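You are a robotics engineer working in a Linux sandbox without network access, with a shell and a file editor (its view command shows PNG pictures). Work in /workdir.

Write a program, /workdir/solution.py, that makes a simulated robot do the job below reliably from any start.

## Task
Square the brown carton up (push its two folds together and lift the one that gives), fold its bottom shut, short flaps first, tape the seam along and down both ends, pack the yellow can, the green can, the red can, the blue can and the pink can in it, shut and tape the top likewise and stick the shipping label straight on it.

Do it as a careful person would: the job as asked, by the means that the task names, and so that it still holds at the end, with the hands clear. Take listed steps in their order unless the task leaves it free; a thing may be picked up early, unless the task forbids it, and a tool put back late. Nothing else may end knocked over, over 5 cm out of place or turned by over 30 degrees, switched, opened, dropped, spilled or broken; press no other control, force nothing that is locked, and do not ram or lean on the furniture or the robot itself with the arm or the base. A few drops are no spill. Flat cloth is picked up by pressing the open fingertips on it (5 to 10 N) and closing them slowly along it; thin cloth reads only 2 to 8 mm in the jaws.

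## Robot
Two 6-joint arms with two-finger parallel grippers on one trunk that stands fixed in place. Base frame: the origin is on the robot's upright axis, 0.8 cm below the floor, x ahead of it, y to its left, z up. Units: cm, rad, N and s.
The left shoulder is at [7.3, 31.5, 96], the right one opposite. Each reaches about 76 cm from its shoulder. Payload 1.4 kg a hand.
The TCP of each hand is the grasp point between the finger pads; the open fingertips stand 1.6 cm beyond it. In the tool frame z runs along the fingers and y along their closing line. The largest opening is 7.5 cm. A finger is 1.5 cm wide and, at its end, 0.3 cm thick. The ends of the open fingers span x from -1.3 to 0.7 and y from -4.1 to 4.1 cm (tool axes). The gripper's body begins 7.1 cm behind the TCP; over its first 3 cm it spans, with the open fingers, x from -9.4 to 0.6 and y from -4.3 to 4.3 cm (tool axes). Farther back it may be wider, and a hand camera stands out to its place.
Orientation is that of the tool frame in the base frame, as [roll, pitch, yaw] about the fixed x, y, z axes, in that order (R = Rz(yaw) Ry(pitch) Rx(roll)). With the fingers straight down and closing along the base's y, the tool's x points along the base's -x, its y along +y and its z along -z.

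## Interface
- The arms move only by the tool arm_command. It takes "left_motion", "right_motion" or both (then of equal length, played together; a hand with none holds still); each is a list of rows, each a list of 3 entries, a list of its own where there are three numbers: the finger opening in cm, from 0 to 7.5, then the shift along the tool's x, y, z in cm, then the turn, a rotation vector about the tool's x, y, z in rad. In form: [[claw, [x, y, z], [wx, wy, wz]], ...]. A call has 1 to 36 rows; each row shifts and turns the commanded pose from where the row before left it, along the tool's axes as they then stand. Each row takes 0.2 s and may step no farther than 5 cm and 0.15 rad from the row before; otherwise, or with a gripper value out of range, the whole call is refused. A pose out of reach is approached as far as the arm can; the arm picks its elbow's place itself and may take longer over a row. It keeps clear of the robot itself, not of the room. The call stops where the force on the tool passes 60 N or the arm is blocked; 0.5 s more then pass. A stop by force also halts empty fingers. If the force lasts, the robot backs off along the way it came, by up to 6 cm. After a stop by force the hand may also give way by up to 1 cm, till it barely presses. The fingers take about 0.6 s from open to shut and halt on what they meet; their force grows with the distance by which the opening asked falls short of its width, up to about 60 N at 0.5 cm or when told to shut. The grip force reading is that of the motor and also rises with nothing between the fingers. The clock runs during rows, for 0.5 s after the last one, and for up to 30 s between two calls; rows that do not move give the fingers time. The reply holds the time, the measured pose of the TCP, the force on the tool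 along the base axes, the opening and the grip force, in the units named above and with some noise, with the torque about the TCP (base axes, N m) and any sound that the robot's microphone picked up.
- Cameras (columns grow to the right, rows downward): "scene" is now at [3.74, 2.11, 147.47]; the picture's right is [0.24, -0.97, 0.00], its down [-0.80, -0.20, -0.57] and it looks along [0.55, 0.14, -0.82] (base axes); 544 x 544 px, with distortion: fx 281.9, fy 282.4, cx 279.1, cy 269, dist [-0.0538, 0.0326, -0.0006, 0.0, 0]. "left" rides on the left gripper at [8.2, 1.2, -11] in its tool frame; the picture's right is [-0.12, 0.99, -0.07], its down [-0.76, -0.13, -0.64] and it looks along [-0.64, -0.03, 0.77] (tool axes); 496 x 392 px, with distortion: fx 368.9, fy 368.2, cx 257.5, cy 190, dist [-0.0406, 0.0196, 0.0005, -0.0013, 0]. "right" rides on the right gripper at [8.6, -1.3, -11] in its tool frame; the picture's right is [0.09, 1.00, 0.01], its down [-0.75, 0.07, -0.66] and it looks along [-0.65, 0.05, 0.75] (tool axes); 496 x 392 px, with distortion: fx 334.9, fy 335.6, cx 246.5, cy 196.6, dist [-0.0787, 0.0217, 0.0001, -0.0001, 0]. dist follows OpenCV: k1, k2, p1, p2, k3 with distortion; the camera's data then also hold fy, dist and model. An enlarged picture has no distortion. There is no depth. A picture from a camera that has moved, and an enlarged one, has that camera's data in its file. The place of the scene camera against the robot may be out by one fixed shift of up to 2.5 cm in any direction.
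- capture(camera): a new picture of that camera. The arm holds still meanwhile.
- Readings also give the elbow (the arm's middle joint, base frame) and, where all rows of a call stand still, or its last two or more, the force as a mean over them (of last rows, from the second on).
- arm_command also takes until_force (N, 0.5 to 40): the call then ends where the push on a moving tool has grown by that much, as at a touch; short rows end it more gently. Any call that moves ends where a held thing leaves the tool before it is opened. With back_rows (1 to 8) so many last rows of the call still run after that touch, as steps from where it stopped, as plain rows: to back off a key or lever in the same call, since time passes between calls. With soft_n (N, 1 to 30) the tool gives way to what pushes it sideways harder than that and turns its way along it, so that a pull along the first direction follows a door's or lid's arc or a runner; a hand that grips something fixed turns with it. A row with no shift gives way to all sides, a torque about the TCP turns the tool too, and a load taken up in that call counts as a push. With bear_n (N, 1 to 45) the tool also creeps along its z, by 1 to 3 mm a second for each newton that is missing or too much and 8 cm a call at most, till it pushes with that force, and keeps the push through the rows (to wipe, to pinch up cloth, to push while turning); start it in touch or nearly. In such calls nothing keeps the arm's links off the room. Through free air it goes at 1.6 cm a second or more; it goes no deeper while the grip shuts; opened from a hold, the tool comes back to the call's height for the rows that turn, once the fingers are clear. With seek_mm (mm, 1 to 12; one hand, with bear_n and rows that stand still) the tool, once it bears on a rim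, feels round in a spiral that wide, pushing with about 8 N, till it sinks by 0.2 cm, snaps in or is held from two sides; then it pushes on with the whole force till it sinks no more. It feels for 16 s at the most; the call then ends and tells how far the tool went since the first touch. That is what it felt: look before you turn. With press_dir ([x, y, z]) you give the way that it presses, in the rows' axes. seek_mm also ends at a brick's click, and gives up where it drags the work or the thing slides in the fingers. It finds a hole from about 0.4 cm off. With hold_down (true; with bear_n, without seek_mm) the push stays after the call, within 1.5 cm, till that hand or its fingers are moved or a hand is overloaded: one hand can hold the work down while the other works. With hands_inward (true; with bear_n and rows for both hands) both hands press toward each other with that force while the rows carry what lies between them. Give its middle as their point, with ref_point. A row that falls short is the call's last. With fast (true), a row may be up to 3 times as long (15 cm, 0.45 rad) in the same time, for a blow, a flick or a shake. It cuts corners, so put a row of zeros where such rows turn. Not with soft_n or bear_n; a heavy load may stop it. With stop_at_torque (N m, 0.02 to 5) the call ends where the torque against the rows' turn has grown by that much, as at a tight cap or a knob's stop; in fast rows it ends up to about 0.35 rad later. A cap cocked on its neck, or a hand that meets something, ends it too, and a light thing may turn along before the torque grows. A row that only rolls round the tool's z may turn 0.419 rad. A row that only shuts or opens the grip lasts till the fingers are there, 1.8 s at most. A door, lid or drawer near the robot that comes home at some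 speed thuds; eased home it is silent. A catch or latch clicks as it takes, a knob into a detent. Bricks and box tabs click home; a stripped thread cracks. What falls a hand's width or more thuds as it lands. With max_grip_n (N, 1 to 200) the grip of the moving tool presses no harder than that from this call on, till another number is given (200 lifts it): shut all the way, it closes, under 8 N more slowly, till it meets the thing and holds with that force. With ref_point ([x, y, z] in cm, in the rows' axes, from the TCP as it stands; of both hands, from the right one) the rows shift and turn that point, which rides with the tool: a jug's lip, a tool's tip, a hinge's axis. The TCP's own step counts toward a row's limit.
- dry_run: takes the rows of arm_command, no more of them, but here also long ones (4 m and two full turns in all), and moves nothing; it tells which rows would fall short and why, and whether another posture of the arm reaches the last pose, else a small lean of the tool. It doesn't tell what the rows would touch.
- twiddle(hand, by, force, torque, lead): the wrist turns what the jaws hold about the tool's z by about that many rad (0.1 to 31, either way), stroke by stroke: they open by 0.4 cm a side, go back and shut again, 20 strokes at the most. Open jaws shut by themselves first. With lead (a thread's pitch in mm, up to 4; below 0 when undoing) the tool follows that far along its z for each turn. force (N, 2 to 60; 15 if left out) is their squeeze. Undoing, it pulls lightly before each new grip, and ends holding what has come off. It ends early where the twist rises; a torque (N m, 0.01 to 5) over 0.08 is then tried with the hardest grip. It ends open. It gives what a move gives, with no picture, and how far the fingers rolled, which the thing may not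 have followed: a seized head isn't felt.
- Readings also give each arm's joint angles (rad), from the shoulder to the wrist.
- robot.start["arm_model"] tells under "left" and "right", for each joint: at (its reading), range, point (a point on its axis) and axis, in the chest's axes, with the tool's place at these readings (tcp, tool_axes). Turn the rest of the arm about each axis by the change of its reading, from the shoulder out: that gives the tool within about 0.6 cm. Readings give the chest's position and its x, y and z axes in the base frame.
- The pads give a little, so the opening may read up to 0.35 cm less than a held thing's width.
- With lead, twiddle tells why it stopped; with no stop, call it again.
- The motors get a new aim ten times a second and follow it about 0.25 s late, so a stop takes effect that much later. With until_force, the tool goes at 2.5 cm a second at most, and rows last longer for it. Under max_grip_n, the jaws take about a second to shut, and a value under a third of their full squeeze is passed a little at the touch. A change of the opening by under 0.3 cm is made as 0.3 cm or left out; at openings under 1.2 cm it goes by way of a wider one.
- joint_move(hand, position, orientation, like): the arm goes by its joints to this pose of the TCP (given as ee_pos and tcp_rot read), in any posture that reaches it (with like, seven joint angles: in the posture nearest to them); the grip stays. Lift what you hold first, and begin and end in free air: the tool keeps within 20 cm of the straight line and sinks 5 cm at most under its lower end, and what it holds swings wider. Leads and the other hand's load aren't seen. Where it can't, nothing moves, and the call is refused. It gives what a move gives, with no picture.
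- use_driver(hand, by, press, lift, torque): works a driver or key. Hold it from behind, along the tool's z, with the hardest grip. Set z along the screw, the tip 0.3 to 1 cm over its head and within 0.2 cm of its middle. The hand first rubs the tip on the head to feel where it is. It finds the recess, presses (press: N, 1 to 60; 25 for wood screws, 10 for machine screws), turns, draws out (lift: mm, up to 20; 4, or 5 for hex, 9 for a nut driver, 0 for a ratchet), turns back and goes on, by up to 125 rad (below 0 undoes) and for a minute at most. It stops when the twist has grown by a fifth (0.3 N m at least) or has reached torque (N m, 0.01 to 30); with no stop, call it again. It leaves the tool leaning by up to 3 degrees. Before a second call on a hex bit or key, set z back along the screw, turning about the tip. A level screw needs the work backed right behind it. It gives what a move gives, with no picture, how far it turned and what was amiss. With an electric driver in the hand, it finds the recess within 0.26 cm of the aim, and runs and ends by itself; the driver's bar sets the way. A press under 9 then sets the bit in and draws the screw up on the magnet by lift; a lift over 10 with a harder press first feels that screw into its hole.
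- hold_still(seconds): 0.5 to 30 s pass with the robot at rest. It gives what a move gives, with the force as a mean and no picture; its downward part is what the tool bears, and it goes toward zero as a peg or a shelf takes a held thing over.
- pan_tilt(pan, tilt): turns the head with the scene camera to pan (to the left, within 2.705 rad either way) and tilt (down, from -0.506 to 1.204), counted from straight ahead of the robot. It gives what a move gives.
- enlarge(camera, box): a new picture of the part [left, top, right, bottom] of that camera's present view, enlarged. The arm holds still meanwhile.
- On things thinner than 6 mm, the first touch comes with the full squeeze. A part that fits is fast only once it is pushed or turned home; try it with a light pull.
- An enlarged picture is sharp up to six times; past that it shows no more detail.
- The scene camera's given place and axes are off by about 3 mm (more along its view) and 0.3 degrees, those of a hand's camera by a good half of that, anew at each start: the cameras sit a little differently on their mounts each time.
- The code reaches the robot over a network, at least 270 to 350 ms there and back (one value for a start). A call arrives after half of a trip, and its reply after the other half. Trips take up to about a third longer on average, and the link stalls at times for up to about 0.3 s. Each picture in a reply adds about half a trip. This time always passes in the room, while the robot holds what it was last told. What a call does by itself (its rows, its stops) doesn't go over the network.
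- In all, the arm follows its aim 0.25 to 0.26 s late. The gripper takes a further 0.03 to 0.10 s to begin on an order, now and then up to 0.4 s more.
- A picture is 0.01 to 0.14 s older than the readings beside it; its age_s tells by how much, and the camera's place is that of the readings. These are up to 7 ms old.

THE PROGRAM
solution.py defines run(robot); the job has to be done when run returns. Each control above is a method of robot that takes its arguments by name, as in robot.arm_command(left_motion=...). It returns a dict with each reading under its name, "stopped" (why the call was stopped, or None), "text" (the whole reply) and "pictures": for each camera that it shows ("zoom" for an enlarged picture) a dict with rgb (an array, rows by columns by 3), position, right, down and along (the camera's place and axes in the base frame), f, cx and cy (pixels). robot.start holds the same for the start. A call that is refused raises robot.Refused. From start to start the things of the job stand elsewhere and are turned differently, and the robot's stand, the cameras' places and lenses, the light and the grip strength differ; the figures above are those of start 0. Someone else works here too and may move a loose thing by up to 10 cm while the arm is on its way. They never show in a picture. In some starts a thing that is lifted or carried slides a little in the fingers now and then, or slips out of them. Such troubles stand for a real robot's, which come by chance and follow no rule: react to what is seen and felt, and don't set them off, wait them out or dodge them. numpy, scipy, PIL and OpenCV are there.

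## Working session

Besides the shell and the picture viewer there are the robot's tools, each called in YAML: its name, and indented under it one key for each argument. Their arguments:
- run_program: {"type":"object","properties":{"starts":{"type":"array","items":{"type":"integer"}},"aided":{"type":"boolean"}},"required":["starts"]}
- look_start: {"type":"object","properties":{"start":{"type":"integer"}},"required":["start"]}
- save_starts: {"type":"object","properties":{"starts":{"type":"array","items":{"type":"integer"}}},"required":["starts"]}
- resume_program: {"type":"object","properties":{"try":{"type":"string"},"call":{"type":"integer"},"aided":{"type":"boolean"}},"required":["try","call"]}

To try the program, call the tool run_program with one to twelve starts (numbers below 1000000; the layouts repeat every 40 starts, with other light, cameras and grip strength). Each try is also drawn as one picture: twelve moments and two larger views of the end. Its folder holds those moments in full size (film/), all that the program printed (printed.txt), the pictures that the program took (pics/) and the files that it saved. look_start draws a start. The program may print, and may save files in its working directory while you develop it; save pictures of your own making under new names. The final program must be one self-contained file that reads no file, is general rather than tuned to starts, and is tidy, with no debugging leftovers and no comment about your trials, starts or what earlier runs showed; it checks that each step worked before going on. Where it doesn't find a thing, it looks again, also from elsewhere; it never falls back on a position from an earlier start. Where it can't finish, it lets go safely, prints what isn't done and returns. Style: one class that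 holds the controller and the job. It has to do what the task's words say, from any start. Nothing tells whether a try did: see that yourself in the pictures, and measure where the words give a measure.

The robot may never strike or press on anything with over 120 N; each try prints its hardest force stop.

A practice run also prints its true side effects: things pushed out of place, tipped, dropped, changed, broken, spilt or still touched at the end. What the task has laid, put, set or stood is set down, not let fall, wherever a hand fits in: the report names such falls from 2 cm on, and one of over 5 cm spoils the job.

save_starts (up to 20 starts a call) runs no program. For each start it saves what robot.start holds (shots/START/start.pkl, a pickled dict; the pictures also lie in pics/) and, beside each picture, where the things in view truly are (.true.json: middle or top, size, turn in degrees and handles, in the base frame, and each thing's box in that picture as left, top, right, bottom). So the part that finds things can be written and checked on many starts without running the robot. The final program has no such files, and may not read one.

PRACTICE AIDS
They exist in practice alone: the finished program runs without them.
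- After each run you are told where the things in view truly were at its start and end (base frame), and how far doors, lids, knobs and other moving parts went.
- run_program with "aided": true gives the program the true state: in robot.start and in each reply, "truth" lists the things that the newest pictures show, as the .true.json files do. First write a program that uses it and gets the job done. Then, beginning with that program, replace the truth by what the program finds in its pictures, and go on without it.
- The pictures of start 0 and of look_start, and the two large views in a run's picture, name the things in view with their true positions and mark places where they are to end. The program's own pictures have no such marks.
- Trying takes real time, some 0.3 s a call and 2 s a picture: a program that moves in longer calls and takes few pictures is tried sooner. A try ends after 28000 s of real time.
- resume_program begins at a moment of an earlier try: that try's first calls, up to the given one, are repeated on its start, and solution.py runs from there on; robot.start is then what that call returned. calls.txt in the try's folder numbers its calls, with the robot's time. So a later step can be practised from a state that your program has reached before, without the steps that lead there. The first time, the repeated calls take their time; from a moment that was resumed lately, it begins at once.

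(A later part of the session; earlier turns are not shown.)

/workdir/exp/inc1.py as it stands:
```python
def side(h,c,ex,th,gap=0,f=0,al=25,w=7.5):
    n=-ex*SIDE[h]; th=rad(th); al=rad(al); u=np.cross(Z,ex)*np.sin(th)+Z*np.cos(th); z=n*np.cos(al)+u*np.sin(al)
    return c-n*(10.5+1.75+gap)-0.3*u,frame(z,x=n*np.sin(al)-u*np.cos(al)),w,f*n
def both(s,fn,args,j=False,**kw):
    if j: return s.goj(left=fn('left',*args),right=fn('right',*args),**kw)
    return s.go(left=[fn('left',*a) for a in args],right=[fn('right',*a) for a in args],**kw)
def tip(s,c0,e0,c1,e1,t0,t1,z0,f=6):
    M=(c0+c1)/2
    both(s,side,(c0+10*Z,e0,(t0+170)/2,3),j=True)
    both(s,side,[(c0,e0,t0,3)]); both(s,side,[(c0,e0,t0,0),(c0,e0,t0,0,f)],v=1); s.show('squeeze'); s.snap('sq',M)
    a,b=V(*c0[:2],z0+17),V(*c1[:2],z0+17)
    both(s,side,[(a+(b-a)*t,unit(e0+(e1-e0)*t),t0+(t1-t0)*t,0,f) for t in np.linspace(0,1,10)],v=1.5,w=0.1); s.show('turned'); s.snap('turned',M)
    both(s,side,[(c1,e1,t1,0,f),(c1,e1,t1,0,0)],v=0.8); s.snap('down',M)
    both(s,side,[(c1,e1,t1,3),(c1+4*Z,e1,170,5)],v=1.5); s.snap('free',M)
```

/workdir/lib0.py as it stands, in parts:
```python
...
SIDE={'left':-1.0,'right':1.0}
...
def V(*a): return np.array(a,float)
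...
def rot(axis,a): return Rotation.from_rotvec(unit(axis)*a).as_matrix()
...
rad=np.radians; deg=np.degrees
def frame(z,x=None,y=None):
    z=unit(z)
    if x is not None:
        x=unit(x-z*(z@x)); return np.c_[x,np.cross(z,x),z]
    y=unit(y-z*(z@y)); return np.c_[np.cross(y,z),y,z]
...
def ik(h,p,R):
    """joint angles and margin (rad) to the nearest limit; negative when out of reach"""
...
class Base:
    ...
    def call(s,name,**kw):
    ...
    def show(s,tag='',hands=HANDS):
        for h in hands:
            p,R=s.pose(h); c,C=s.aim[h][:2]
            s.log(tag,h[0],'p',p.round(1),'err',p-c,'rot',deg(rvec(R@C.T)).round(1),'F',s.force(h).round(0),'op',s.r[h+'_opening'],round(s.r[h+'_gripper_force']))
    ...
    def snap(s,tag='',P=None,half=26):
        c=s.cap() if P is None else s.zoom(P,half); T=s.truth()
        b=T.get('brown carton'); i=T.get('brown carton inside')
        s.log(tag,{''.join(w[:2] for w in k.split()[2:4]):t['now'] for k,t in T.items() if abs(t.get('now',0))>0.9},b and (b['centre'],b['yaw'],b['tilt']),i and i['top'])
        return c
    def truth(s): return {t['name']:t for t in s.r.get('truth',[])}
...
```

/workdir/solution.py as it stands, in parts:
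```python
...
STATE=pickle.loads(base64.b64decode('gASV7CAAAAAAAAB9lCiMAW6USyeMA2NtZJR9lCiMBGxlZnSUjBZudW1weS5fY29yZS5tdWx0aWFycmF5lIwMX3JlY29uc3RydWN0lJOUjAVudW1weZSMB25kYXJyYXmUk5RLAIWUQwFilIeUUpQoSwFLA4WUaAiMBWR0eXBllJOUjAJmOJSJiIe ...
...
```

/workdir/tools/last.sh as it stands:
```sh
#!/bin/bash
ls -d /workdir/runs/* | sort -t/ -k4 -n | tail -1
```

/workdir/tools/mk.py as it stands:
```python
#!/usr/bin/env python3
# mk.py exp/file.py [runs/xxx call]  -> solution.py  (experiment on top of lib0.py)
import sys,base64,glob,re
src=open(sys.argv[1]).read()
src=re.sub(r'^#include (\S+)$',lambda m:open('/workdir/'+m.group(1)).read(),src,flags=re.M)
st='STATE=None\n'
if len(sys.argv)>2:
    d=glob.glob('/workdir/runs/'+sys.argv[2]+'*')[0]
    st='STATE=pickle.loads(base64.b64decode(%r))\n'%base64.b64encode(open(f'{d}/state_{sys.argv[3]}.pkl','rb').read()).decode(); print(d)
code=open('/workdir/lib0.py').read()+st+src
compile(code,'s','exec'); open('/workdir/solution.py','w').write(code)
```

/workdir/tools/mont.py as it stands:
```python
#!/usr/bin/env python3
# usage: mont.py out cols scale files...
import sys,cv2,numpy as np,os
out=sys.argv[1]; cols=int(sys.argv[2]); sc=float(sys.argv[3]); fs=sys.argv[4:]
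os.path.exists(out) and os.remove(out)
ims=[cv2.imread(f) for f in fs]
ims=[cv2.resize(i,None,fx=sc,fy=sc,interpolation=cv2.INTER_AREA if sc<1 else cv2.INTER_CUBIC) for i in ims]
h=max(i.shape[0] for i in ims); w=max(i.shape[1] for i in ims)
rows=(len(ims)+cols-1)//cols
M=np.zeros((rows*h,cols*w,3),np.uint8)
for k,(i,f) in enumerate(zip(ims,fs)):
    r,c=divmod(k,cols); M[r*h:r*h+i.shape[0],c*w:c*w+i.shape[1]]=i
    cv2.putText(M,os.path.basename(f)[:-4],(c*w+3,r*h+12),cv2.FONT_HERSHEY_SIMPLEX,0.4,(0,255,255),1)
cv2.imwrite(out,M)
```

resume_program:
  try: "017_start18"
  call: 39
  aided: true

```text
start 18: the program ran to its end; ended at 92 s after 24 calls; force stops 0; side effects: none; picture: runs/019_start18/film.png
truly, at the start (base frame, cm): brown carton middle [42.5, 0.7, 73.6], turned -96.0 degrees; yellow can middle [58.5, 15.8, 77.7], turned 12.0 degrees; brown carton inside top [37.6, 1.2, 81.3], turned -96.0 degrees; green can middle [29.7, 30.5, 77.7], turned 168.0 degrees; red can middle [50.8, 28.5, 77.7], turned -164.0 degrees; blue can middle [43.2, 36.8, 77.7], turned 90.0 degrees; pink can middle [58.2, 24.2, 77.7], turned -165.0 degrees; shipping label middle [49.8, -45.8, 80.9], turned -96.0 degrees; red tape gun middle [33.6, -42.0, 76.3], turned -100.0 degrees; label feeder middle [52.3, -46.0, 77.2], turned -96.0 degrees; brown carton right bottom flap middle [31.7, -16.3, 73.9], turned to -0.0 degrees (shut 90.0, open 0.0); brown carton right wall middle [40.7, -17.2, 73.9], turned to 2.0 degrees (shut 90.0, open 0.0); brown carton back bottom flap middle [31.6, -13.2, 74.5], turned to 0.0 degrees (shut 90.0, open 0.0); brown carton back wall middle [41.0, -14.2, 74.5], turned to 178.0 degrees (shut 90.0, open 0.0);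 brown carton right top flap middle [49.6, -18.1, 73.9], turned to -0.0 degrees (shut 90.0, open 0.0); brown carton back top flap middle [50.3, -15.2, 74.5], turned to 0.0 degrees (shut 90.0, open 0.0)
truly, at the end (base frame, cm): brown carton middle [35.5, 16.4, 73.6], turned -82.0 degrees; yellow can middle [60.0, 16.8, 77.7], turned 11.0 degrees; brown carton inside top [30.6, 15.8, 81.3], turned -82.0 degrees; green can middle [29.7, 30.5, 77.7], turned 168.0 degrees; red can middle [51.6, 29.2, 77.7], turned -163.0 degrees; blue can middle [43.2, 36.8, 77.7], turned 90.0 degrees; pink can middle [58.2, 24.2, 77.7], turned -165.0 degrees; shipping label middle [49.8, -45.8, 80.9], turned -96.0 degrees; brown carton back wall middle [36.7, 7.2, 85.8], turned to 128.1 degrees (shut 90.0, open 0.0); brown carton back top flap middle [46.0, 8.5, 85.8], turned to 0.3 degrees (shut 90.0, open 0.0); brown carton left wall middle [34.7, 22.4, 79.8], turned to 51.9 degrees (shut 90.0, open 0.0); brown carton left top flap middle [43.6, 23.6, 79.8], turned to 0.1 degrees (shut 90.0, open 0.0); brown carton back bottom flap middle [27.4, 6.0, 85.8], turned to 0.1 degrees (shut 90.0, open 0.0); brown carton front top flap middle [44.8, 17.7, 73.7], turned to 0.9 degrees (shut 90.0, open 0.0); brown carton left bottom flap middle [25.8, 21.2, 79.8], turned to 0.0 degrees (shut 90.0, open 0.0); brown carton right wall middle [37.5, 1.3, 79.6], turned to 51.9 degrees (shut 90.0, open 0.0)
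truly, parts that move: brown carton right bottom flap turns from 90 (shut) to 0 (open) degrees: -0 at the start, -0 to -0 on the way, 0 at the end; brown carton right wall turns from 90 (shut) to 0 (open) degrees: 2 at the start, 2 to 97.7 on the way, 51.9 at the end; brown carton back bottom flap turns from 90 (shut) to 0 (open) degrees: 0 at the start, 0 to 0.1 on the way, 0.1 at the end; brown carton back wall turns from 90 (shut) to 0 (open) degrees: 178 at the start, 82.3 to 178 on the way, 128.1 at the end; brown carton right top flap turns from 90 (shut) to 0 (open) degrees: -0 at the start, -0 to -0 on the way, -0 at the end; brown carton back top flap turns from 90 (shut) to 0 (open) degrees: 0 at the start, 0 to 0.3 on the way, 0.3 at the end; brown carton front bottom flap turns from 90 (shut) to 0 (open) degrees: 0 at the start, 0 to 0 on the way, 0 at the end; brown carton left wall turns from 90 (shut) to 0 (open) degrees: 97.7 at the start, 35.3 to 97.7 on the way, 51.9 at the end
```

```bash
cd /workdir; d=$(tools/last.sh); cat $d/log.txt; python3 tools/mont.py /tmp/m.png 6 0.45 $d/p*.jpg
```

```text
[42] squeeze l p [43.7 12.3 82.4] err [0.11 0.43 0.16] rot [-0.3 -0.   0.8] F [ 1. 13.  3.] op 7.47 0
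[42] squeeze r p [ 40.5 -12.7  82.7] err [ 0.38 -0.33  0.39] rot [ 0.2 -1.  -0.7] F [ -4. -13.   1.] op 7.48 0
[43] sq {'lewa': 87.3, 'riwa': 87.3, 'bawa': 92.7} ([42.5, -0.2, 73.6], -97.0, 0) None
[47] lift {'lewa': 87.1, 'riwa': 87.1, 'bawa': 92.9} ([42.2, -0.2, 81.2], -97.0, 2) [37.4, 0.4, 89.0]
[48] turned l p [42.1 10.1 90.7] err [-1.16 -1.77  0.14] rot [-0.6  0.8 -3.1] F [-4.  1. -1.] op 7.48 0
[48] turned r p [ 39.8 -11.6  91.2] err [-0.38  0.82  0.6 ] rot [ 0.8 -1.1  2.1] F [-0. -2. -5.] op 7.5 0
[49] turned {'riwa': 50.3, 'lewa': 50.3, 'bawa': 129.7} ([38.3, 1.5, 78.1], -83.0, 25) [33.0, 4.2, 85.0]
[50] turned l p [41.6 10.2 91.1] err [-1.4  -1.76  0.44] rot [-1.6  0.8 -3.5] F [-0.  1. -3.] op 7.48 0
[50] turned r p [ 39.5 -11.3  91.2] err [-0.67  1.07  0.58] rot [ 1.  -0.5  2.6] F [ 3. -2. -5.] op 7.5 0
[51] turned {'riwa': 50.0, 'lewa': 50.0, 'bawa': 130.0} ([38.0, 2.0, 78.0], -85.0, 25) [32.8, 4.7, 85.0]
[52] turned l p [41.5 10.2 91.3] err [-1.23 -1.77  0.61] rot [-2.   0.8 -3.5] F [-1.  1. -3.] op 7.48 0
[52] turned r p [ 39.5 -11.3  91.1] err [-0.65  1.12  0.47] rot [ 0.9 -0.4  2.5] F [ 1. -1. -3.] op 7.5 0
[53] turned {'riwa': 50.0, 'lewa': 50.0, 'bawa': 130.0} ([37.7, 2.5, 77.8], -86.0, 24) [32.6, 5.2, 84.8]
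[54] turned l p [40.8 10.3 91.2] err [-1.02 -1.75  0.46] rot [-1.8  0.6 -2.9] F [-7.  0.  2.] op 7.48 0
[54] turned r p [ 39.4 -11.1  91. ] err [-0.8   1.28  0.31] rot [ 0.9 -0.8  2.4] F [-4.  2. -0.] op 7.5 0
[55] turned {'riwa': 50.9, 'lewa': 50.9, 'bawa': 129.1} ([36.7, 3.9, 77.2], -91.0, 20) [31.8, 6.6, 84.4]
[56] turned l p [40.6 10.5 91.3] err [-0.47 -1.66  0.58] rot [-1.9 -0.3 -2. ] F [-8. -3.  3.] op 7.48 0
[56] turned r p [ 39.6 -10.9  91.3] err [-0.61  1.38  0.57] rot [ 1.8 -0.3  1.9] F [-8.  3.  3.] op 7.5 0
[57] turned {'bawa': 120.1, 'lewa': 59.9, 'riwa': 59.9} ([36.2, 11.0, 73.6], -94.0, 0) [31.3, 11.3, 81.3]
[58] turned l p [39.9 10.6 91.3] err [-0.23 -1.6   0.61] rot [-2.  -0.5 -1.2] F [-4. -3.  2.] op 7.47 0
[58] turned r p [ 39.6 -10.9  91.1] err [-0.52  1.38  0.47] rot [ 1.8 -0.   0.9] F [-5.  2.  2.] op 7.5 0
[59] turned {'bawa': 125.9, 'riwa': 54.1, 'lewa': 54.1} ([35.1, 11.1, 73.6], -90.0, 0) [30.1, 11.1, 81.3]
[61] down {'bawa': 144.7, 'lewa': 35.3, 'riwa': 35.3} ([35.3, 14.0, 73.6], -86.0, 0) [30.4, 13.6, 81.3]
[63] free {'bawa': 128.1, 'lewa': 51.9, 'riwa': 51.9} ([35.5, 16.4, 73.6], -82.0, 0) [30.6, 15.8, 81.3]
[63] CHECKPOINT 
```

View /tmp/m.png

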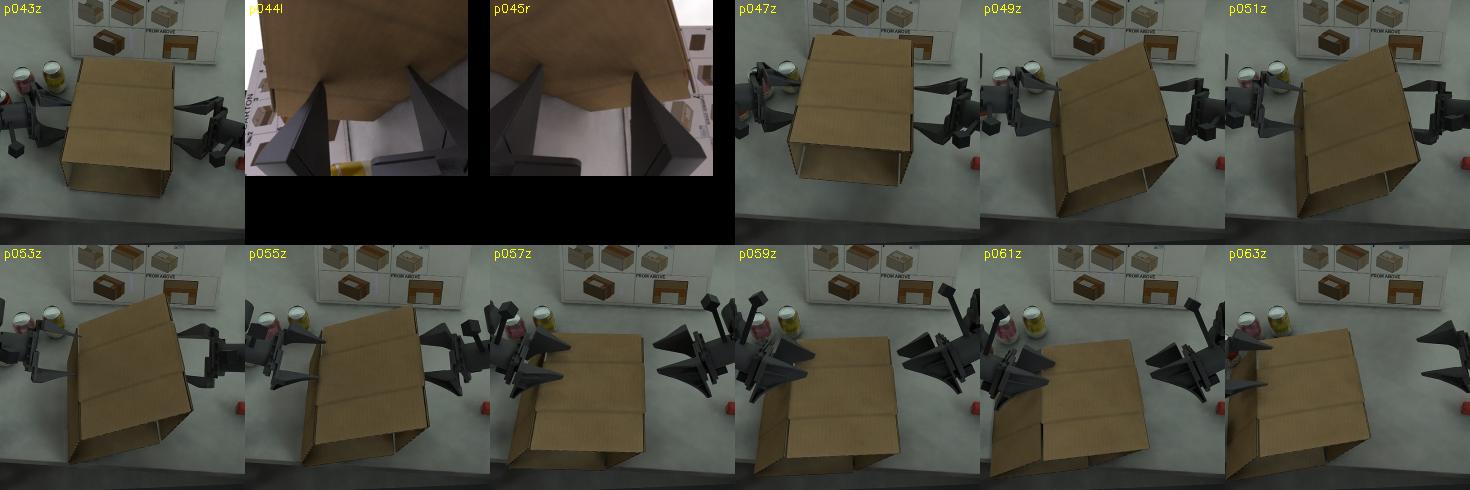

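```bash
cd /workdir; cat > exp/e12.py <<'E'
#include exp/inc1.py
def run(robot):
    s=Base(robot,STATE); z0=s.z0; T=s.truth()
    b=T['brown carton']; ex=rot(Z,rad(b['yaw']))@X; a=rad(T['brown carton right wall']['now']); c0=V(*b['centre'][:2],z0+8.7)+8.5*np.cos(a)*ex
    e0=ex; c1=V(40,0,z0+13.2); e1=-Y; t0,t1=125,215; f=8; M=(c0+c1)/2
    both(s,side,(c0+10*Z,e0,(t0+170)/2,3),j=True)
    both(s,side,[(c0,e0,t0,3)]); both(s,side,[(c0,e0,t0,0),(c0,e0,t0,0,f)],v=1)
    for d,t in ((4*Z,0),(4*Z,8),(4*Z,14),(4*Z,0),(8*Z,0),(11*Z,0),(11*Z-3*X,0),(11*Z-3*X,10),(10*Z-3*X,40)):
        both(s,side,[(c0+d,e0,t0+t,0,f)],v=1.5,w=0.1); s.snap(f'{d} {t}',M)
E
python3 tools/mk.py exp/e12.py 017 39
```

```text
/workdir/runs/017_start18
```

resume_program:
  try: "017_start18"
  call: 39
  aided: true

```text
start 18: the program ran to its end; ended at 87 s after 21 calls; force stops 0; side effects: none; picture: runs/020_start18/film.png
truly, at the start (base frame, cm): brown carton middle [42.5, 0.7, 73.6], turned -96.0 degrees; yellow can middle [58.5, 15.8, 77.7], turned 12.0 degrees; brown carton inside top [37.6, 1.2, 81.3], turned -96.0 degrees; green can middle [29.7, 30.5, 77.7], turned 168.0 degrees; red can middle [50.8, 28.5, 77.7], turned -164.0 degrees; blue can middle [43.2, 36.8, 77.7], turned 90.0 degrees; pink can middle [58.2, 24.2, 77.7], turned -165.0 degrees; shipping label middle [49.8, -45.8, 80.9], turned -96.0 degrees; red tape gun middle [33.6, -42.0, 76.3], turned -100.0 degrees; label feeder middle [52.3, -46.0, 77.2], turned -96.0 degrees; brown carton right bottom flap middle [31.7, -16.3, 73.9], turned to -0.0 degrees (shut 90.0, open 0.0); brown carton right wall middle [40.7, -17.2, 73.9], turned to 2.0 degrees (shut 90.0, open 0.0); brown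 carton back bottom flap middle [31.6, -13.2, 74.5], turned to 0.0 degrees (shut 90.0, open 0.0); brown carton back wall middle [41.0, -14.2, 74.5], turned to 178.0 degrees (shut 90.0, open 0.0); brown carton right top flap middle [49.6, -18.1, 73.9], turned to -0.0 degrees (shut 90.0, open 0.0); brown carton back top flap middle [50.3, -15.2, 74.5], turned to 0.0 degrees (shut 90.0, open 0.0)
truly, at the end (base frame, cm): brown carton middle [37.1, 7.1, 73.6], turned -98.0 degrees; yellow can middle [60.0, 16.8, 77.7], turned 11.0 degrees; green can middle [29.7, 30.5, 77.7], turned 168.0 degrees; red can middle [51.6, 29.2, 77.7], turned -163.0 degrees; blue can middle [43.2, 36.8, 77.7], turned 90.0 degrees; pink can middle [58.2, 24.2, 77.7], turned -165.0 degrees; shipping label middle [49.8, -45.8, 80.9], turned -96.0 degrees; brown carton back wall middle [36.3, 1.4, 87.8], turned to 112.6 degrees (shut 90.0, open 0.0); brown carton left wall middle [38.1, 14.8, 80.8], turned to 67.4 degrees (shut 90.0, open 0.0); brown carton back top flap middle [45.6, 0.1, 87.8], turned to 0.2 degrees (shut 90.0, open 0.0); brown carton right wall middle [35.3, -6.4, 80.7], turned to 67.4 degrees (shut 90.0, open 0.0); brown carton left top flap middle [47.0, 13.6, 80.8], turned to 0.1 degrees (shut 90.0, open 0.0); brown carton right top flap middle [44.2, -7.5, 80.6], turned to -0.0 degrees (shut 90.0, open 0.0); brown carton back bottom flap middle [27.0, 2.6, 87.8], turned to 0.1 degrees (shut 90.0, open 0.0); brown carton left bottom flap middle [29.2, 16.0, 80.8], turned to 0.0 degrees (shut 90.0, open 0.0); brown carton right bottom flap middle [26.4, -5.2, 80.6], turned to -0.0 degrees (shut 90.0, open 0.0)
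truly, parts that move: brown carton right bottom flap turns from 90 (shut) to 0 (open) degrees: -0 at the start, -0 to -0 on the way, -0 at the end; brown carton right wall turns from 90 (shut) to 0 (open) degrees: 2 at the start, 2 to 97.7 on the way, 67.4 at the end; brown carton back bottom flap turns from 90 (shut) to 0 (open) degrees: 0 at the start, 0 to 0.1 on the way, 0.1 at the end; brown carton back wall turns from 90 (shut) to 0 (open) degrees: 178 at the start, 82.3 to 178 on the way, 112.6 at the end; brown carton right top flap turns from 90 (shut) to 0 (open) degrees: -0 at the start, -0 to -0 on the way, -0 at the end; brown carton back top flap turns from 90 (shut) to 0 (open) degrees: 0 at the start, 0 to 0.2 on the way, 0.2 at the end; brown carton front bottom flap turns from 90 (shut) to 0 (open) degrees: 0 at the start, 0 to 0 on the way, 0 at the end; brown carton left wall turns from 90 (shut) to 0 (open) degrees: 97.7 at the start, 49.4 to 97.7 on the way, 67.4 at the end
```

```bash
cd /workdir; d=$(tools/last.sh); cat $d/log.txt
```

```text
[44] [0. 0. 4.] 0 {'lewa': 87.4, 'riwa': 87.4, 'bawa': 92.6} ([42.1, -0.1, 77.0], -97.0, 2) [37.4, 0.4, 84.8]
[46] [0. 0. 4.] 8 {'riwa': 52.0, 'lewa': 52.0, 'bawa': 128.1} ([41.5, 0.8, 77.9], -88.0, 25) [36.4, 3.8, 84.9]
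[48] [0. 0. 4.] 14 {'riwa': 51.4, 'lewa': 51.4, 'bawa': 128.6} ([41.4, 1.2, 77.7], -89.0, 23) [36.4, 4.1, 84.8]
[50] [0. 0. 4.] 0 {'riwa': 49.4, 'lewa': 49.4, 'bawa': 130.6} ([41.8, 1.1, 78.0], -86.0, 25) [36.6, 4.0, 85.0]
[52] [0. 0. 8.] 0 {'riwa': 54.1, 'lewa': 54.1, 'bawa': 125.9} ([40.9, 0.2, 79.9], -84.0, 29) [36.7, 3.8, 87.2]
[54] [ 0.  0. 11.] 0 {'riwa': 54.5, 'lewa': 54.5, 'bawa': 125.5} ([40.0, 0.0, 82.0], -82.0, 34) [37.0, 3.9, 89.7]
[56] [-3.  0. 11.] 0 {'riwa': 56.3, 'lewa': 56.3, 'bawa': 123.7} ([37.8, 0.1, 80.7], -85.0, 31) [34.2, 3.9, 88.2]
[58] [-3.  0. 11.] 10 {'riwa': 57.0, 'bawa': 123.0, 'lewa': 57.0} ([38.6, 1.7, 77.9], -90.0, 24) [33.6, 4.8, 84.9]
[60] [-3.  0. 10.] 40 {'bawa': 112.6, 'lewa': 67.4, 'riwa': 67.4} ([37.1, 7.1, 73.6], -98.0, 0) [32.1, 7.7, 81.3]
```

```bash
cd /workdir; tail -5 runs/020*/calls.txt | cut -c1-300; cat > exp/e12.py <<'E'
#include exp/inc1.py
def run(robot):
    s=Base(robot,STATE); z0=s.z0; T=s.truth()
    b=T['brown carton']; ex=rot(Z,rad(b['yaw']))@X; a=rad(T['brown carton right wall']['now']); c0=V(*b['centre'][:2],z0+8.7)+8.5*np.cos(a)*ex
    e0=ex; c1=V(40,0,z0+13.2); e1=-Y; t0,t1=125,215; f=8; M=(c0+c1)/2
    both(s,side,(c0+10*Z,e0,(t0+170)/2,3),j=True)
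    both(s,side,[(c0,e0,t0,3)]); both(s,side,[(c0,e0,t0,0),(c0,e0,t0,0,f)],v=1)
    for d,t in ((4*Z,0),(4*Z,1),(4*Z,2),(4*Z,3),(4*Z,4),(4*Z,6),(4*Z,8),(4*Z,10)):
        both(s,side,[(c0+d,e0,t0+t,0,f)],v=1.5,w=0.01); s.show(); s.snap(f'{d} {t}',M)
E
python3 tools/mk.py exp/e12.py 017 39
```

```text
56 82.7 s enlarge
57 84.2 s arm_command
58 84.5 s enlarge
59 86.7 s arm_command
60 87.0 s enlarge
/workdir/runs/017_start18
```

resume_program:
  try: "017_start18"
  call: 39
  aided: true

```text
start 18: the program ran to its end; ended at 85 s after 19 calls; force stops 0; side effects: order box right is still touched; order box left is still touched; picture: runs/021_start18/film.png
truly, at the start (base frame, cm): brown carton middle [42.5, 0.7, 73.6], turned -96.0 degrees; yellow can middle [58.5, 15.8, 77.7], turned 12.0 degrees; brown carton inside top [37.6, 1.2, 81.3], turned -96.0 degrees; green can middle [29.7, 30.5, 77.7], turned 168.0 degrees; red can middle [50.8, 28.5, 77.7], turned -164.0 degrees; blue can middle [43.2, 36.8, 77.7], turned 90.0 degrees; pink can middle [58.2, 24.2, 77.7], turned -165.0 degrees; shipping label middle [49.8, -45.8, 80.9], turned -96.0 degrees; red tape gun middle [33.6, -42.0, 76.3], turned -100.0 degrees; label feeder middle [52.3, -46.0, 77.2], turned -96.0 degrees; brown carton right bottom flap middle [31.7, -16.3, 73.9], turned to -0.0 degrees (shut 90.0, open 0.0); brown carton right wall middle [40.7, -17.2, 73.9], turned to 2.0 degrees (shut 90.0, open 0.0); brown carton back bottom flap middle [31.6, -13.2, 74.5], turned to 0.0 degrees (shut 90.0, open 0.0); brown carton back wall middle [41.0, -14.2, 74.5], turned to 178.0 degrees (shut 90.0, open 0.0); brown carton right top flap middle [49.6, -18.1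, 73.9], turned to -0.0 degrees (shut 90.0, open 0.0); brown carton back top flap middle [50.3, -15.2, 74.5], turned to 0.0 degrees (shut 90.0, open 0.0)
truly, at the end (base frame, cm): brown carton middle [41.1, 1.0, 77.7], turned -88.0 degrees; yellow can middle [60.0, 16.8, 77.7], turned 11.0 degrees; green can middle [29.7, 30.5, 77.7], turned 168.0 degrees; red can middle [51.5, 29.2, 77.7], turned -165.0 degrees; blue can middle [43.2, 36.8, 77.7], turned 90.0 degrees; pink can middle [58.2, 24.2, 77.7], turned -165.0 degrees; shipping label middle [49.8, -45.8, 80.9], turned -96.0 degrees; brown carton right wall middle [41.5, -10.6, 89.2], turned to 52.7 degrees (shut 90.0, open 0.0); brown carton left wall middle [40.8, 9.0, 81.1], turned to 52.7 degrees (shut 90.0, open 0.0); brown carton left top flap middle [49.8, 9.3, 81.1], turned to 0.1 degrees (shut 90.0, open 0.0); brown carton right bottom flap middle [32.5, -10.9, 89.2], turned to 0.0 degrees (shut 90.0, open 0.0); brown carton right top flap middle [50.5, -10.3, 89.2], turned to 0.0 degrees (shut 90.0, open 0.0); brown carton back wall middle [41.2, -2.6, 92.6], turned to 127.3 degrees (shut 90.0, open 0.0); brown carton left bottom flap middle [31.8, 8.7, 81.1], turned to -0.0 degrees (shut 90.0, open 0.0); brown carton back bottom flap middle [31.8, -2.9, 92.6], turned to 0.0 degrees (shut 90.0, open 0.0); brown carton back top flap middle [50.6, -2.2, 92.6], turned to 0.1 degrees (shut 90.0, open 0.0)
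truly, parts that move: brown carton right bottom flap turns from 90 (shut) to 0 (open) degrees: -0 at the start, -0 to -0 on the way, 0 at the end; brown carton right wall turns from 90 (shut) to 0 (open) degrees: 2 at the start, 2 to 97.7 on the way, 52.7 at the end; brown carton back bottom flap turns from 90 (shut) to 0 (open) degrees: 0 at the start, 0 to 0 on the way, 0 at the end; brown carton back wall turns from 90 (shut) to 0 (open) degrees: 178 at the start, 82.3 to 178 on the way, 127.3 at the end; brown carton right top flap turns from 90 (shut) to 0 (open) degrees: -0 at the start, -0 to -0 on the way, 0 at the end; brown carton back top flap turns from 90 (shut) to 0 (open) degrees: 0 at the start, 0 to 0.1 on the way, 0.1 at the end; brown carton front bottom flap turns from 90 (shut) to 0 (open) degrees: 0 at the start, 0 to 0 on the way, 0 at the end; brown carton left wall turns from 90 (shut) to 0 (open) degrees: 97.7 at the start, 52.7 to 97.7 on the way, 52.7 at the end
```

```bash
cd /workdir; d=$(tools/last.sh); cat $d/log.txt
```

```text
[43]  l p [43.6 12.4 86. ] err [ 0.04  0.48 -0.22] rot [0.2 1.1 0.9] F [ 4.  9. -4.] op 7.47 0
[43]  r p [ 40.4 -12.8  86.1] err [ 0.21 -0.38 -0.16] rot [-0.2  0.4 -1.5] F [  1. -11.  -6.] op 7.48 0
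[44] [0. 0. 4.] 0 {'lewa': 87.3, 'riwa': 87.3, 'bawa': 92.7} ([42.2, -0.2, 77.0], -97.0, 1) [37.4, 0.4, 84.8]
[45]  l p [43.6 12.3 86. ] err [-0.01  0.46 -0.28] rot [0.1 0.8 0.8] F [-2.  9. -4.] op 7.47 0
[45]  r p [ 40.4 -12.8  86. ] err [ 0.21 -0.41 -0.25] rot [-0.4  0.2 -1.8] F [ -0. -12.  -5.] op 7.48 0
[46] [0. 0. 4.] 1 {'lewa': 87.3, 'riwa': 87.3, 'bawa': 92.7} ([42.0, -0.1, 77.0], -97.0, 2) [37.4, 0.4, 84.8]
[47]  l p [43.6 12.3 86. ] err [ 0.03  0.47 -0.24] rot [-0.   0.4  0.8] F [-0.  9. -4.] op 7.47 0
[47]  r p [ 40.4 -12.8  86.1] err [ 0.19 -0.4  -0.22] rot [-0.6 -0.3 -1.7] F [ -2. -10.  -4.] op 7.48 0
[48] [0. 0. 4.] 2 {'lewa': 87.5, 'riwa': 87.5, 'bawa': 92.5} ([41.9, -0.2, 77.0], -97.0, 3) [37.4, 0.4, 84.9]
[49]  l p [43.6 11.9 86.1] err [ 0.05 -0.01 -0.18] rot [ 0. -0.  0.] F [-1.  7. -3.] op 7.47 0
[49]  r p [ 40.3 -12.5  86.3] err [ 0.17 -0.15  0.05] rot [-0.4  0.4 -1.4] F [-3. -7. -2.] op 7.5 1
[50] [0. 0. 4.] 3 {'riwa': 71.4, 'lewa': 71.4, 'bawa': 108.6} ([41.7, 0.5, 75.6], -92.0, 11) None
[51]  l p [43.6 11.8 86.2] err [ 0.03 -0.06 -0.07] rot [ 0.  -0.4 -0.1] F [ 1.  8. -4.] op 7.47 0
[51]  r p [ 40.6 -12.5  86.6] err [ 0.4  -0.09  0.29] rot [-0.1 -0.4 -1. ] F [-1. -8. -3.] op 7.5 0
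[52] [0. 0. 4.] 4 {'riwa': 69.7, 'lewa': 69.7, 'bawa': 110.3} ([41.8, 0.6, 75.8], -92.0, 12) None
[53]  l p [43.4 11.6 86.6] err [-0.22 -0.28  0.25] rot [-0.3 -0.1 -0.8] F [-1.  6. -1.] op 7.47 0
[53]  r p [ 41.  -12.4  87. ] err [ 0.77 -0.06  0.66] rot [-0.  -1.9 -1.1] F [ 1. -7. -1.] op 7.5 0
[54] [0. 0. 4.] 6 {'riwa': 65.5, 'lewa': 65.5, 'bawa': 114.6} ([41.7, 0.9, 76.0], -89.0, 13) None
[55]  l p [43.3 11.5 86.5] err [-0.31 -0.37  0.24] rot [-0.6 -0.1 -1. ] F [-2.  5. -1.] op 7.47 0
[55]  r p [ 40.9 -12.5  87. ] err [ 0.73 -0.08  0.71] rot [-0.2 -2.9 -1.1] F [ 1. -6. -0.] op 7.5 0
[56] [0. 0. 4.] 8 {'riwa': 63.1, 'lewa': 63.1, 'bawa': 116.9} ([41.2, 1.2, 76.1], -87.0, 14) None
[57]  l p [42.8 10.6 86.6] err [-0.85 -1.31  0.33] rot [-0.9  0.1 -2.7] F [ 1.  2. -3.] op 7.47 0
[57]  r p [ 39.8 -11.6  86.6] err [-0.35  0.74  0.29] rot [ 0.4 -0.1  1.5] F [-1. -0. -4.] op 7.5 0
[58] [0. 0. 4.] 10 {'riwa': 52.7, 'lewa': 52.7, 'bawa': 127.3} ([41.1, 1.0, 77.7], -88.0, 23) [36.0, 3.8, 84.8]
```

```bash
cd /workdir; for p in "017 42 44" "018 42 50" "019 42 48" "020 42 45" "021 42 49"; do set -- $p; echo $1 $(awk -v a=$2 -v b=$3 '$1>=a && $1<=b {printf "%s:%s%s ",$1,$2,substr($4,1,1)}' runs/$1*/calls.txt); done
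```

```text
017 42:69.3a 43:69.6e 44:75.7a
018 42:69.5a 43:69.9e 44:71.3a 45:71.6e 46:73.1a 47:73.4e 48:75.0a 49:75.4e 50:77.2a
019 42:69.7a 43:70.0e 44:70.5c 45:71.0c 46:73.2a 47:73.6e 48:75.1a
020 42:69.5a 43:71.0a 44:71.3e 45:72.7a
021 42:69.5a 43:71.0a 44:71.3e 45:72.8a 46:73.1e 47:74.5a 48:74.9e 49:76.3a
```

```bash
cd /workdir; cat > exp/e12.py <<'E'
#include exp/inc1.py
def run(robot):
    s=Base(robot,STATE); z0=s.z0; T=s.truth()
    b=T['brown carton']; ex=rot(Z,rad(b['yaw']))@X; a=rad(T['brown carton right wall']['now']); c0=V(*b['centre'][:2],z0+8.7)+8.5*np.cos(a)*ex
    e0=ex; c1=V(40,0,z0+13.2); e1=-Y; t0,t1=125,215; f=8; M=(c0+c1)/2
    both(s,side,(c0+10*Z,e0,(t0+170)/2,3),j=True)
    both(s,side,[(c0,e0,t0,3)]); both(s,side,[(c0,e0,t0,0),(c0,e0,t0,0,f)],v=1)
    for d,t in ((4*Z,0),(10*Z,0),(10*Z+3*X,0),(10*Z-3*X,0),(10*Z-4*Y,0),(4*Z,0),(4*Z,-3),(4*Z,-8),(4*Z,0),(4*Z,8)):
        both(s,side,[(c0+d,e0,t0+t,0,f)],v=1.0,w=0.03); s.snap(f'{d} {t}',M)
        if s.truth()['brown carton left wall']['now']<80: break
E
python3 tools/mk.py exp/e12.py 017 39
```

```text
/workdir/runs/017_start18
```

resume_program:
  try: "017_start18"
  call: 39
  aided: true

```text
start 18: the program ran to its end; ended at 79 s after 11 calls; force stops 0; side effects: order box right is still touched; order box left is still touched; picture: runs/022_start18/film.png
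truly, at the start (base frame, cm): brown carton middle [42.5, 0.7, 73.6], turned -96.0 degrees; yellow can middle [58.5, 15.8, 77.7], turned 12.0 degrees; brown carton inside top [37.6, 1.2, 81.3], turned -96.0 degrees; green can middle [29.7, 30.5, 77.7], turned 168.0 degrees; red can middle [50.8, 28.5, 77.7], turned -164.0 degrees; blue can middle [43.2, 36.8, 77.7], turned 90.0 degrees; pink can middle [58.2, 24.2, 77.7], turned -165.0 degrees; shipping label middle [49.8, -45.8, 80.9], turned -96.0 degrees; red tape gun middle [33.6, -42.0, 76.3], turned -100.0 degrees; label feeder middle [52.3, -46.0, 77.2], turned -96.0 degrees; brown carton right bottom flap middle [31.7, -16.3, 73.9], turned to -0.0 degrees (shut 90.0, open 0.0); brown carton right wall middle [40.7, -17.2, 73.9], turned to 2.0 degrees (shut 90.0, open 0.0); brown carton back bottom flap middle [31.6, -13.2, 74.5], turned to 0.0 degrees (shut 90.0, open 0.0); brown carton back wall middle [41.0, -14.2, 74.5], turned to 178.0 degrees (shut 90.0, open 0.0); brown carton right top flap middle [49.6, -18.1, 73.9], turned to -0.0 degrees (shut 90.0, open 0.0); brown carton back top flap middle [50.3, -15.2, 74.5], turned to 0.0 degrees (shut 90.0, open 0.0)
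truly, at the end (base frame, cm): yellow can middle [60.0, 16.8, 77.7], turned 11.0 degrees; green can middle [29.7, 30.5, 77.7], turned 168.0 degrees; red can middle [51.7, 29.0, 77.7], turned -161.0 degrees; blue can middle [43.2, 36.8, 77.7], turned 90.0 degrees; pink can middle [58.2, 24.2, 77.7], turned -165.0 degrees; shipping label middle [49.8, -45.8, 80.9], turned -96.0 degrees; brown carton right wall middle [36.7, -9.7, 90.9], turned to 57.4 degrees (shut 90.0, open 0.0); brown carton right top flap middle [45.7, -10.0, 90.9], turned to 0.0 degrees (shut 90.0, open 0.0); brown carton left wall middle [37.4, 9.3, 81.2], turned to 57.4 degrees (shut 90.0, open 0.0); brown carton right bottom flap middle [27.7, -9.4, 90.9], turned to 0.0 degrees (shut 90.0, open 0.0); brown carton back wall middle [37.0, -0.8, 93.7], turned to 122.6 degrees (shut 90.0, open 0.0); brown carton left top flap middle [46.4, 8.9, 81.2], turned to 0.1 degrees (shut 90.0, open 0.0); brown carton back top flap middle [46.4, -1.1, 93.7], turned to 0.1 degrees (shut 90.0, open 0.0); brown carton back bottom flap middle [27.6, -0.5, 93.7], turned to 0.0 degrees (shut 90.0, open 0.0); brown carton left bottom flap middle [28.4, 9.6, 81.2], turned to -0.0 degrees (shut 90.0, open 0.0); brown carton front bottom flap middle [27.7, 0.7, 78.5], turned to 1.3 degrees (shut 90.0, open 0.0)
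truly, parts that move: brown carton right bottom flap turns from 90 (shut) to 0 (open) degrees: -0 at the start, -0 to -0 on the way, 0 at the end; brown carton right wall turns from 90 (shut) to 0 (open) degrees: 2 at the start, 2 to 97.7 on the way, 57.4 at the end; brown carton back bottom flap turns from 90 (shut) to 0 (open) degrees: 0 at the start, 0 to 0 on the way, 0 at the end; brown carton back wall turns from 90 (shut) to 0 (open) degrees: 178 at the start, 82.3 to 178 on the way, 122.6 at the end; brown carton right top flap turns from 90 (shut) to 0 (open) degrees: -0 at the start, -0 to -0 on the way, 0 at the end; brown carton back top flap turns from 90 (shut) to 0 (open) degrees: 0 at the start, 0 to 0.1 on the way, 0.1 at the end; brown carton front bottom flap turns from 90 (shut) to 0 (open) degrees: 0 at the start, 0 to 1.3 on the way, 1.3 at the end; brown carton left wall turns from 90 (shut) to 0 (open) degrees: 97.7 at the start, 57.4 to 97.7 on the way, 57.4 at the end
```

```bash
cd /workdir; d=$(tools/last.sh); cat $d/log.txt
```

```text
[44] [0. 0. 4.] 0 {'lewa': 87.5, 'riwa': 87.5, 'bawa': 92.5} ([42.1, -0.2, 76.9], -97.0, 2) [37.4, 0.4, 84.7]
[46] [ 0.  0. 10.] 0 {'lewa': 87.4, 'riwa': 87.4, 'bawa': 92.6} ([42.1, -0.2, 82.8], -98.0, 2) [37.5, 0.4, 90.6]
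[48] [ 3.  0. 10.] 0 {'lewa': 87.0, 'riwa': 87.0, 'bawa': 93.0} ([45.2, -0.3, 82.8], -98.0, 2) [40.5, 0.5, 90.6]
[50] [-3.  0. 10.] 0 {'riwa': 57.4, 'lewa': 57.4, 'bawa': 122.6} ([37.1, 0.3, 78.4], -92.0, 28) [32.2, 4.0, 85.2]
```

```bash
cd /workdir; cat > exp/e12.py <<'E'
#include exp/inc1.py
def run(robot):
    s=Base(robot,STATE); z0=s.z0; T=s.truth()
    b=T['brown carton']; ex=rot(Z,rad(b['yaw']))@X; a=rad(T['brown carton right wall']['now']); c0=V(*b['centre'][:2],z0+8.7)+8.5*np.cos(a)*ex
    e0=ex; c1=V(40,0,z0+13.2); e1=-Y; t0,t1=125,215; f=8; M=(c0+c1)/2
    both(s,side,(c0+10*Z,e0,(t0+170)/2,3),j=True)
    both(s,side,[(c0,e0,t0,3)]); both(s,side,[(c0,e0,t0,0),(c0,e0,t0,0,f)],v=1)
    both(s,side,[(c0+9*Z,e0,t0,0,f)],v=1.0,w=0.03)
    for i in range(6):
        s.call('hold_still',seconds=4); s.snap('still',M)
        if s.truth()['brown carton left wall']['now']<80: return
    for d in (3*Z,12*Z,3*Z,12*Z,9*Z+4*Y,9*Z-4*Y,9*Z+4*X,9*Z+3.5*X,9*Z+3*X,9*Z+2*X,9*Z,9*Z-2*X,9*Z-4*X):
        both(s,side,[(c0+d,e0,t0,0,f)],v=1.0,w=0.03); s.snap(f'{d}',M); s.show('',['left'])
        if s.truth()['brown carton left wall']['now']<80: break
E
python3 tools/mk.py exp/e12.py 017 39
```

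```text
/workdir/runs/017_start18
```

resume_program:
  try: "017_start18"
  call: 39
  aided: true

```text
start 18: the program ran to its end; ended at 78 s after 6 calls; force stops 0; side effects: order box right is still touched; order box left is still touched; picture: runs/023_start18/film.png
truly, at the start (base frame, cm): brown carton middle [42.5, 0.7, 73.6], turned -96.0 degrees; yellow can middle [58.5, 15.8, 77.7], turned 12.0 degrees; brown carton inside top [37.6, 1.2, 81.3], turned -96.0 degrees; green can middle [29.7, 30.5, 77.7], turned 168.0 degrees; red can middle [50.8, 28.5, 77.7], turned -164.0 degrees; blue can middle [43.2, 36.8, 77.7], turned 90.0 degrees; pink can middle [58.2, 24.2, 77.7], turned -165.0 degrees; shipping label middle [49.8, -45.8, 80.9], turned -96.0 degrees; red tape gun middle [33.6, -42.0, 76.3], turned -100.0 degrees; label feeder middle [52.3, -46.0, 77.2], turned -96.0 degrees; brown carton right bottom flap middle [31.7, -16.3, 73.9], turned to -0.0 degrees (shut 90.0, open 0.0); brown carton right wall middle [40.7, -17.2, 73.9], turned to 2.0 degrees (shut 90.0, open 0.0); brown carton back bottom flap middle [31.6, -13.2, 74.5], turned to 0.0 degrees (shut 90.0, open 0.0); brown carton back wall middle [41.0, -14.2, 74.5], turned to 178.0 degrees (shut 90.0, open 0.0); brown carton right top flap middle [49.6, -18.1, 73.9], turned to -0.0 degrees (shut 90.0, open 0.0); brown carton back top flap middle [50.3, -15.2, 74.5], turned to 0.0 degrees (shut 90.0, open 0.0)
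truly, at the end (base frame, cm): yellow can middle [60.0, 16.8, 77.7], turned 11.0 degrees; green can middle [29.7, 30.5, 77.7], turned 168.0 degrees; red can middle [51.7, 29.0, 77.7], turned -161.0 degrees; blue can middle [43.2, 36.8, 77.7], turned 90.0 degrees; pink can middle [58.2, 24.2, 77.7], turned -165.0 degrees; shipping label middle [49.8, -45.8, 80.9], turned -96.0 degrees; brown carton right wall middle [40.1, -10.1, 89.7], turned to 58.2 degrees (shut 90.0, open 0.0); brown carton right top flap middle [49.1, -10.0, 89.8], turned to 0.0 degrees (shut 90.0, open 0.0); brown carton left wall middle [40.1, 9.5, 81.3], turned to 58.2 degrees (shut 90.0, open 0.0); brown carton right bottom flap middle [31.1, -10.1, 89.6], turned to 0.0 degrees (shut 90.0, open 0.0); brown carton left top flap middle [49.1, 9.6, 81.4], turned to 0.1 degrees (shut 90.0, open 0.0); brown carton back wall middle [40.0, -1.2, 93.1], turned to 121.8 degrees (shut 90.0, open 0.0); brown carton back top flap middle [49.4, -1.2, 93.2], turned to 0.0 degrees (shut 90.0, open 0.0); brown carton left bottom flap middle [31.1, 9.5, 81.2], turned to -0.0 degrees (shut 90.0, open 0.0); brown carton back bottom flap middle [30.7, -1.3, 93.0], turned to 0.0 degrees (shut 90.0, open 0.0); brown carton front bottom flap middle [30.8, 0.7, 77.8], turned to 0.3 degrees (shut 90.0, open 0.0)
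truly, parts that move: brown carton right bottom flap turns from 90 (shut) to 0 (open) degrees: -0 at the start, -0 to -0 on the way, 0 at the end; brown carton right wall turns from 90 (shut) to 0 (open) degrees: 2 at the start, 2 to 97.7 on the way, 58.2 at the end; brown carton back bottom flap turns from 90 (shut) to 0 (open) degrees: 0 at the start, 0 to 0 on the way, 0 at the end; brown carton back wall turns from 90 (shut) to 0 (open) degrees: 178 at the start, 82.3 to 178 on the way, 121.8 at the end; brown carton right top flap turns from 90 (shut) to 0 (open) degrees: -0 at the start, -0 to -0 on the way, 0 at the end; brown carton back top flap turns from 90 (shut) to 0 (open) degrees: 0 at the start, 0 to 0 on the way, 0 at the end; brown carton front bottom flap turns from 90 (shut) to 0 (open) degrees: 0 at the start, 0 to 0.3 on the way, 0.3 at the end; brown carton left wall turns from 90 (shut) to 0 (open) degrees: 97.7 at the start, 58.2 to 97.7 on the way, 58.2 at the end
```

```bash
cd /workdir; d=$(tools/last.sh); cat $d/log.txt
```

```text
[45] still {'riwa': 58.2, 'lewa': 58.2, 'bawa': 121.8} ([40.2, 0.7, 77.9], -90.0, 24) [35.2, 3.8, 84.9]
```

```bash
cd /workdir
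cat > /tmp/a.py <<'E'
import sys; sys.path.insert(0,'/workdir')
from lib0 import *
for z in (78,82,87,92,98,103):
    out=[]
    for x in (22,26,30,34,38,42,46,50):
        ok=[t for t in range(0,331,5) if ik('left',V(x,10.3,z),frame(V(np.sin(rad(t)),0,np.cos(rad(t))),y=Y))[1]>0.06]
        out.append(f'x{x}:{ok[0]}-{ok[-1]}' if ok else '-')
    print(z,*out)
E
python3 /tmp/a.py
```

```text
78 x22:100-235 x26:100-230 x30:105-220 x34:110-215 x38:110-205 x42:105-195 x46:105-190 x50:100-180
82 x22:100-230 x26:100-225 x30:105-215 x34:105-210 x38:105-200 x42:105-195 x46:100-185 x50:100-175
87 x22:100-225 x26:95-215 x30:100-210 x34:100-200 x38:100-195 x42:100-190 x46:95-180 x50:95-175
92 x22:100-210 x26:95-205 x30:95-200 x34:95-195 x38:95-190 x42:95-180 x46:90-175 x50:90-170
98 x22:100-195 x26:90-190 x30:90-185 x34:90-180 x38:85-175 x42:85-170 x46:85-165 x50:85-160
103 x22:100-175 x26:90-175 x30:85-170 x34:85-170 x38:80-165 x42:80-165 x46:80-160 x50:80-155
```

```bash
cd /workdir; cat >> exp/inc1.py <<'E'
def pinch(h,c,ex,t,beta=0,back=0,w=0,lean=0,up=1.0,gam=18):
    """t: 0 lying, 90 standing"""
    Q=rot(ex,-rad(t)); ea=Q@np.cross(ex,Z); ew=Q@(Z*np.cos(rad(lean))+ex*np.sin(rad(lean))); out=ex*SIDE[h]
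    d=ea*np.cos(rad(beta))+np.cross(ew,ea)*SIDE[h]*np.sin(rad(beta))
    R=frame(-d*np.cos(rad(gam))-ew*np.sin(rad(gam)),x=-ew)
    return c+5.55*ea+10.3*out+(6.0+back)*d+up*ew,R,w
E
cat > /tmp/a.py <<'E'
import sys; sys.path.insert(0,'/workdir')
from lib0 import *
exec(open('/workdir/exp/inc1.py').read())
print(pinch('left',V(40,0,81),-Y,0,30))
for x in (36,40,44,48):
  print(x,[round(ik('left',*pinch('left',V(x,0,81.1),-Y,0,0,b)[:2])[1],2) for b in (0,5)],[(b,round(ik('left',*pinch('left',V(x,0,87.5),-Y,90,b)[:2])[1],2)) for b in (0,30,45,60,70,80)])
E
python3 /tmp/a.py
```

```text
(array([29.25, 13.3 , 82.  ]), array([[-0.27,  0.5 ,  0.82],
       [ 0.15,  0.87, -0.48],
       [-0.95,  0.  , -0.31]]), 0)
36 [np.float64(0.23), np.float64(0.28)] [(0, np.float64(-0.46)), (30, np.float64(-0.06)), (45, np.float64(-0.01)), (60, np.float64(-0.07)), (70, np.float64(-0.2)), (80, np.float64(-0.46))]
40 [np.float64(0.21), np.float64(0.26)] [(0, np.float64(-0.55)), (30, np.float64(-0.24)), (45, np.float64(-0.16)), (60, np.float64(-0.22)), (70, np.float64(-0.37)), (80, np.float64(-0.64))]
44 [np.float64(0.25), np.float64(0.2)] [(0, np.float64(-0.62)), (30, np.float64(-0.47)), (45, np.float64(-0.49)), (60, np.float64(-0.59)), (70, np.float64(-0.72)), (80, np.float64(-0.96))]
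48 [np.float64(0.34), np.float64(0.24)] [(0, np.float64(-0.96)), (30, np.float64(-0.58)), (45, np.float64(-0.47)), (60, np.float64(-0.57)), (70, np.float64(-0.71)), (80, np.float64(-0.96))]
```

```bash
cd /workdir; cat > /tmp/a.py <<'E'
import sys; sys.path.insert(0,'/workdir')
from lib0 import *
exec(open('/workdir/exp/inc1.py').read())
for x in (34,38,42,46):
  for up in (0,2,4):
    print(x,up,'min gam0',min(g for g in range(0,40) if all(ik('left',*pinch('left',V(x,0,81.5),-Y,0,0,b,up=up,gam=g)[:2])[1]>0.06 for b in (0,5))),
     'max gam1',[(b,max(g for g in range(-40,40) if ik('left',*pinch('left',V(x,0,87.3),-Y,90,b,up=up,gam=g)[:2])[1]>0.06)) for b in (0,15,30,45)])
E
python3 /tmp/a.py
```

```text
34 0 min gam0 19 max gam1 [(0, 1), (15, 11), (30, 16), (45, 18)]
34 2 min gam0 19 max gam1 [(0, -1), (15, 9), (30, 14), (45, 16)]
34 4 min gam0 19 max gam1 [(0, -3), (15, 6), (30, 12), (45, 14)]
38 0 min gam0 8 max gam1 [(0, -3), (15, 6), (30, 12), (45, 14)]
38 2 min gam0 7 max gam1 [(0, -5), (15, 4), (30, 10), (45, 12)]
38 4 min gam0 5 max gam1 [(0, -7), (15, 1), (30, 7), (45, 10)]
42 0 min gam0 12 max gam1 [(0, -7), (15, 1), (30, 7), (45, 10)]
42 2 min gam0 10 max gam1 [(0, -10), (15, -1), (30, 5), (45, 8)]
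42 4 min gam0 8 max gam1 [(0, -12), (15, -4), (30, 2), (45, 5)]
46 0 min gam0 13 max gam1 [(0, -12), (15, -4), (30, 2), (45, 5)]
46 2 min gam0 11 max gam1 [(0, -15), (15, -7), (30, -1), (45, 3)]
46 4 min gam0 9 max gam1 [(0, -19), (15, -10), (30, -4), (45, 0)]
```

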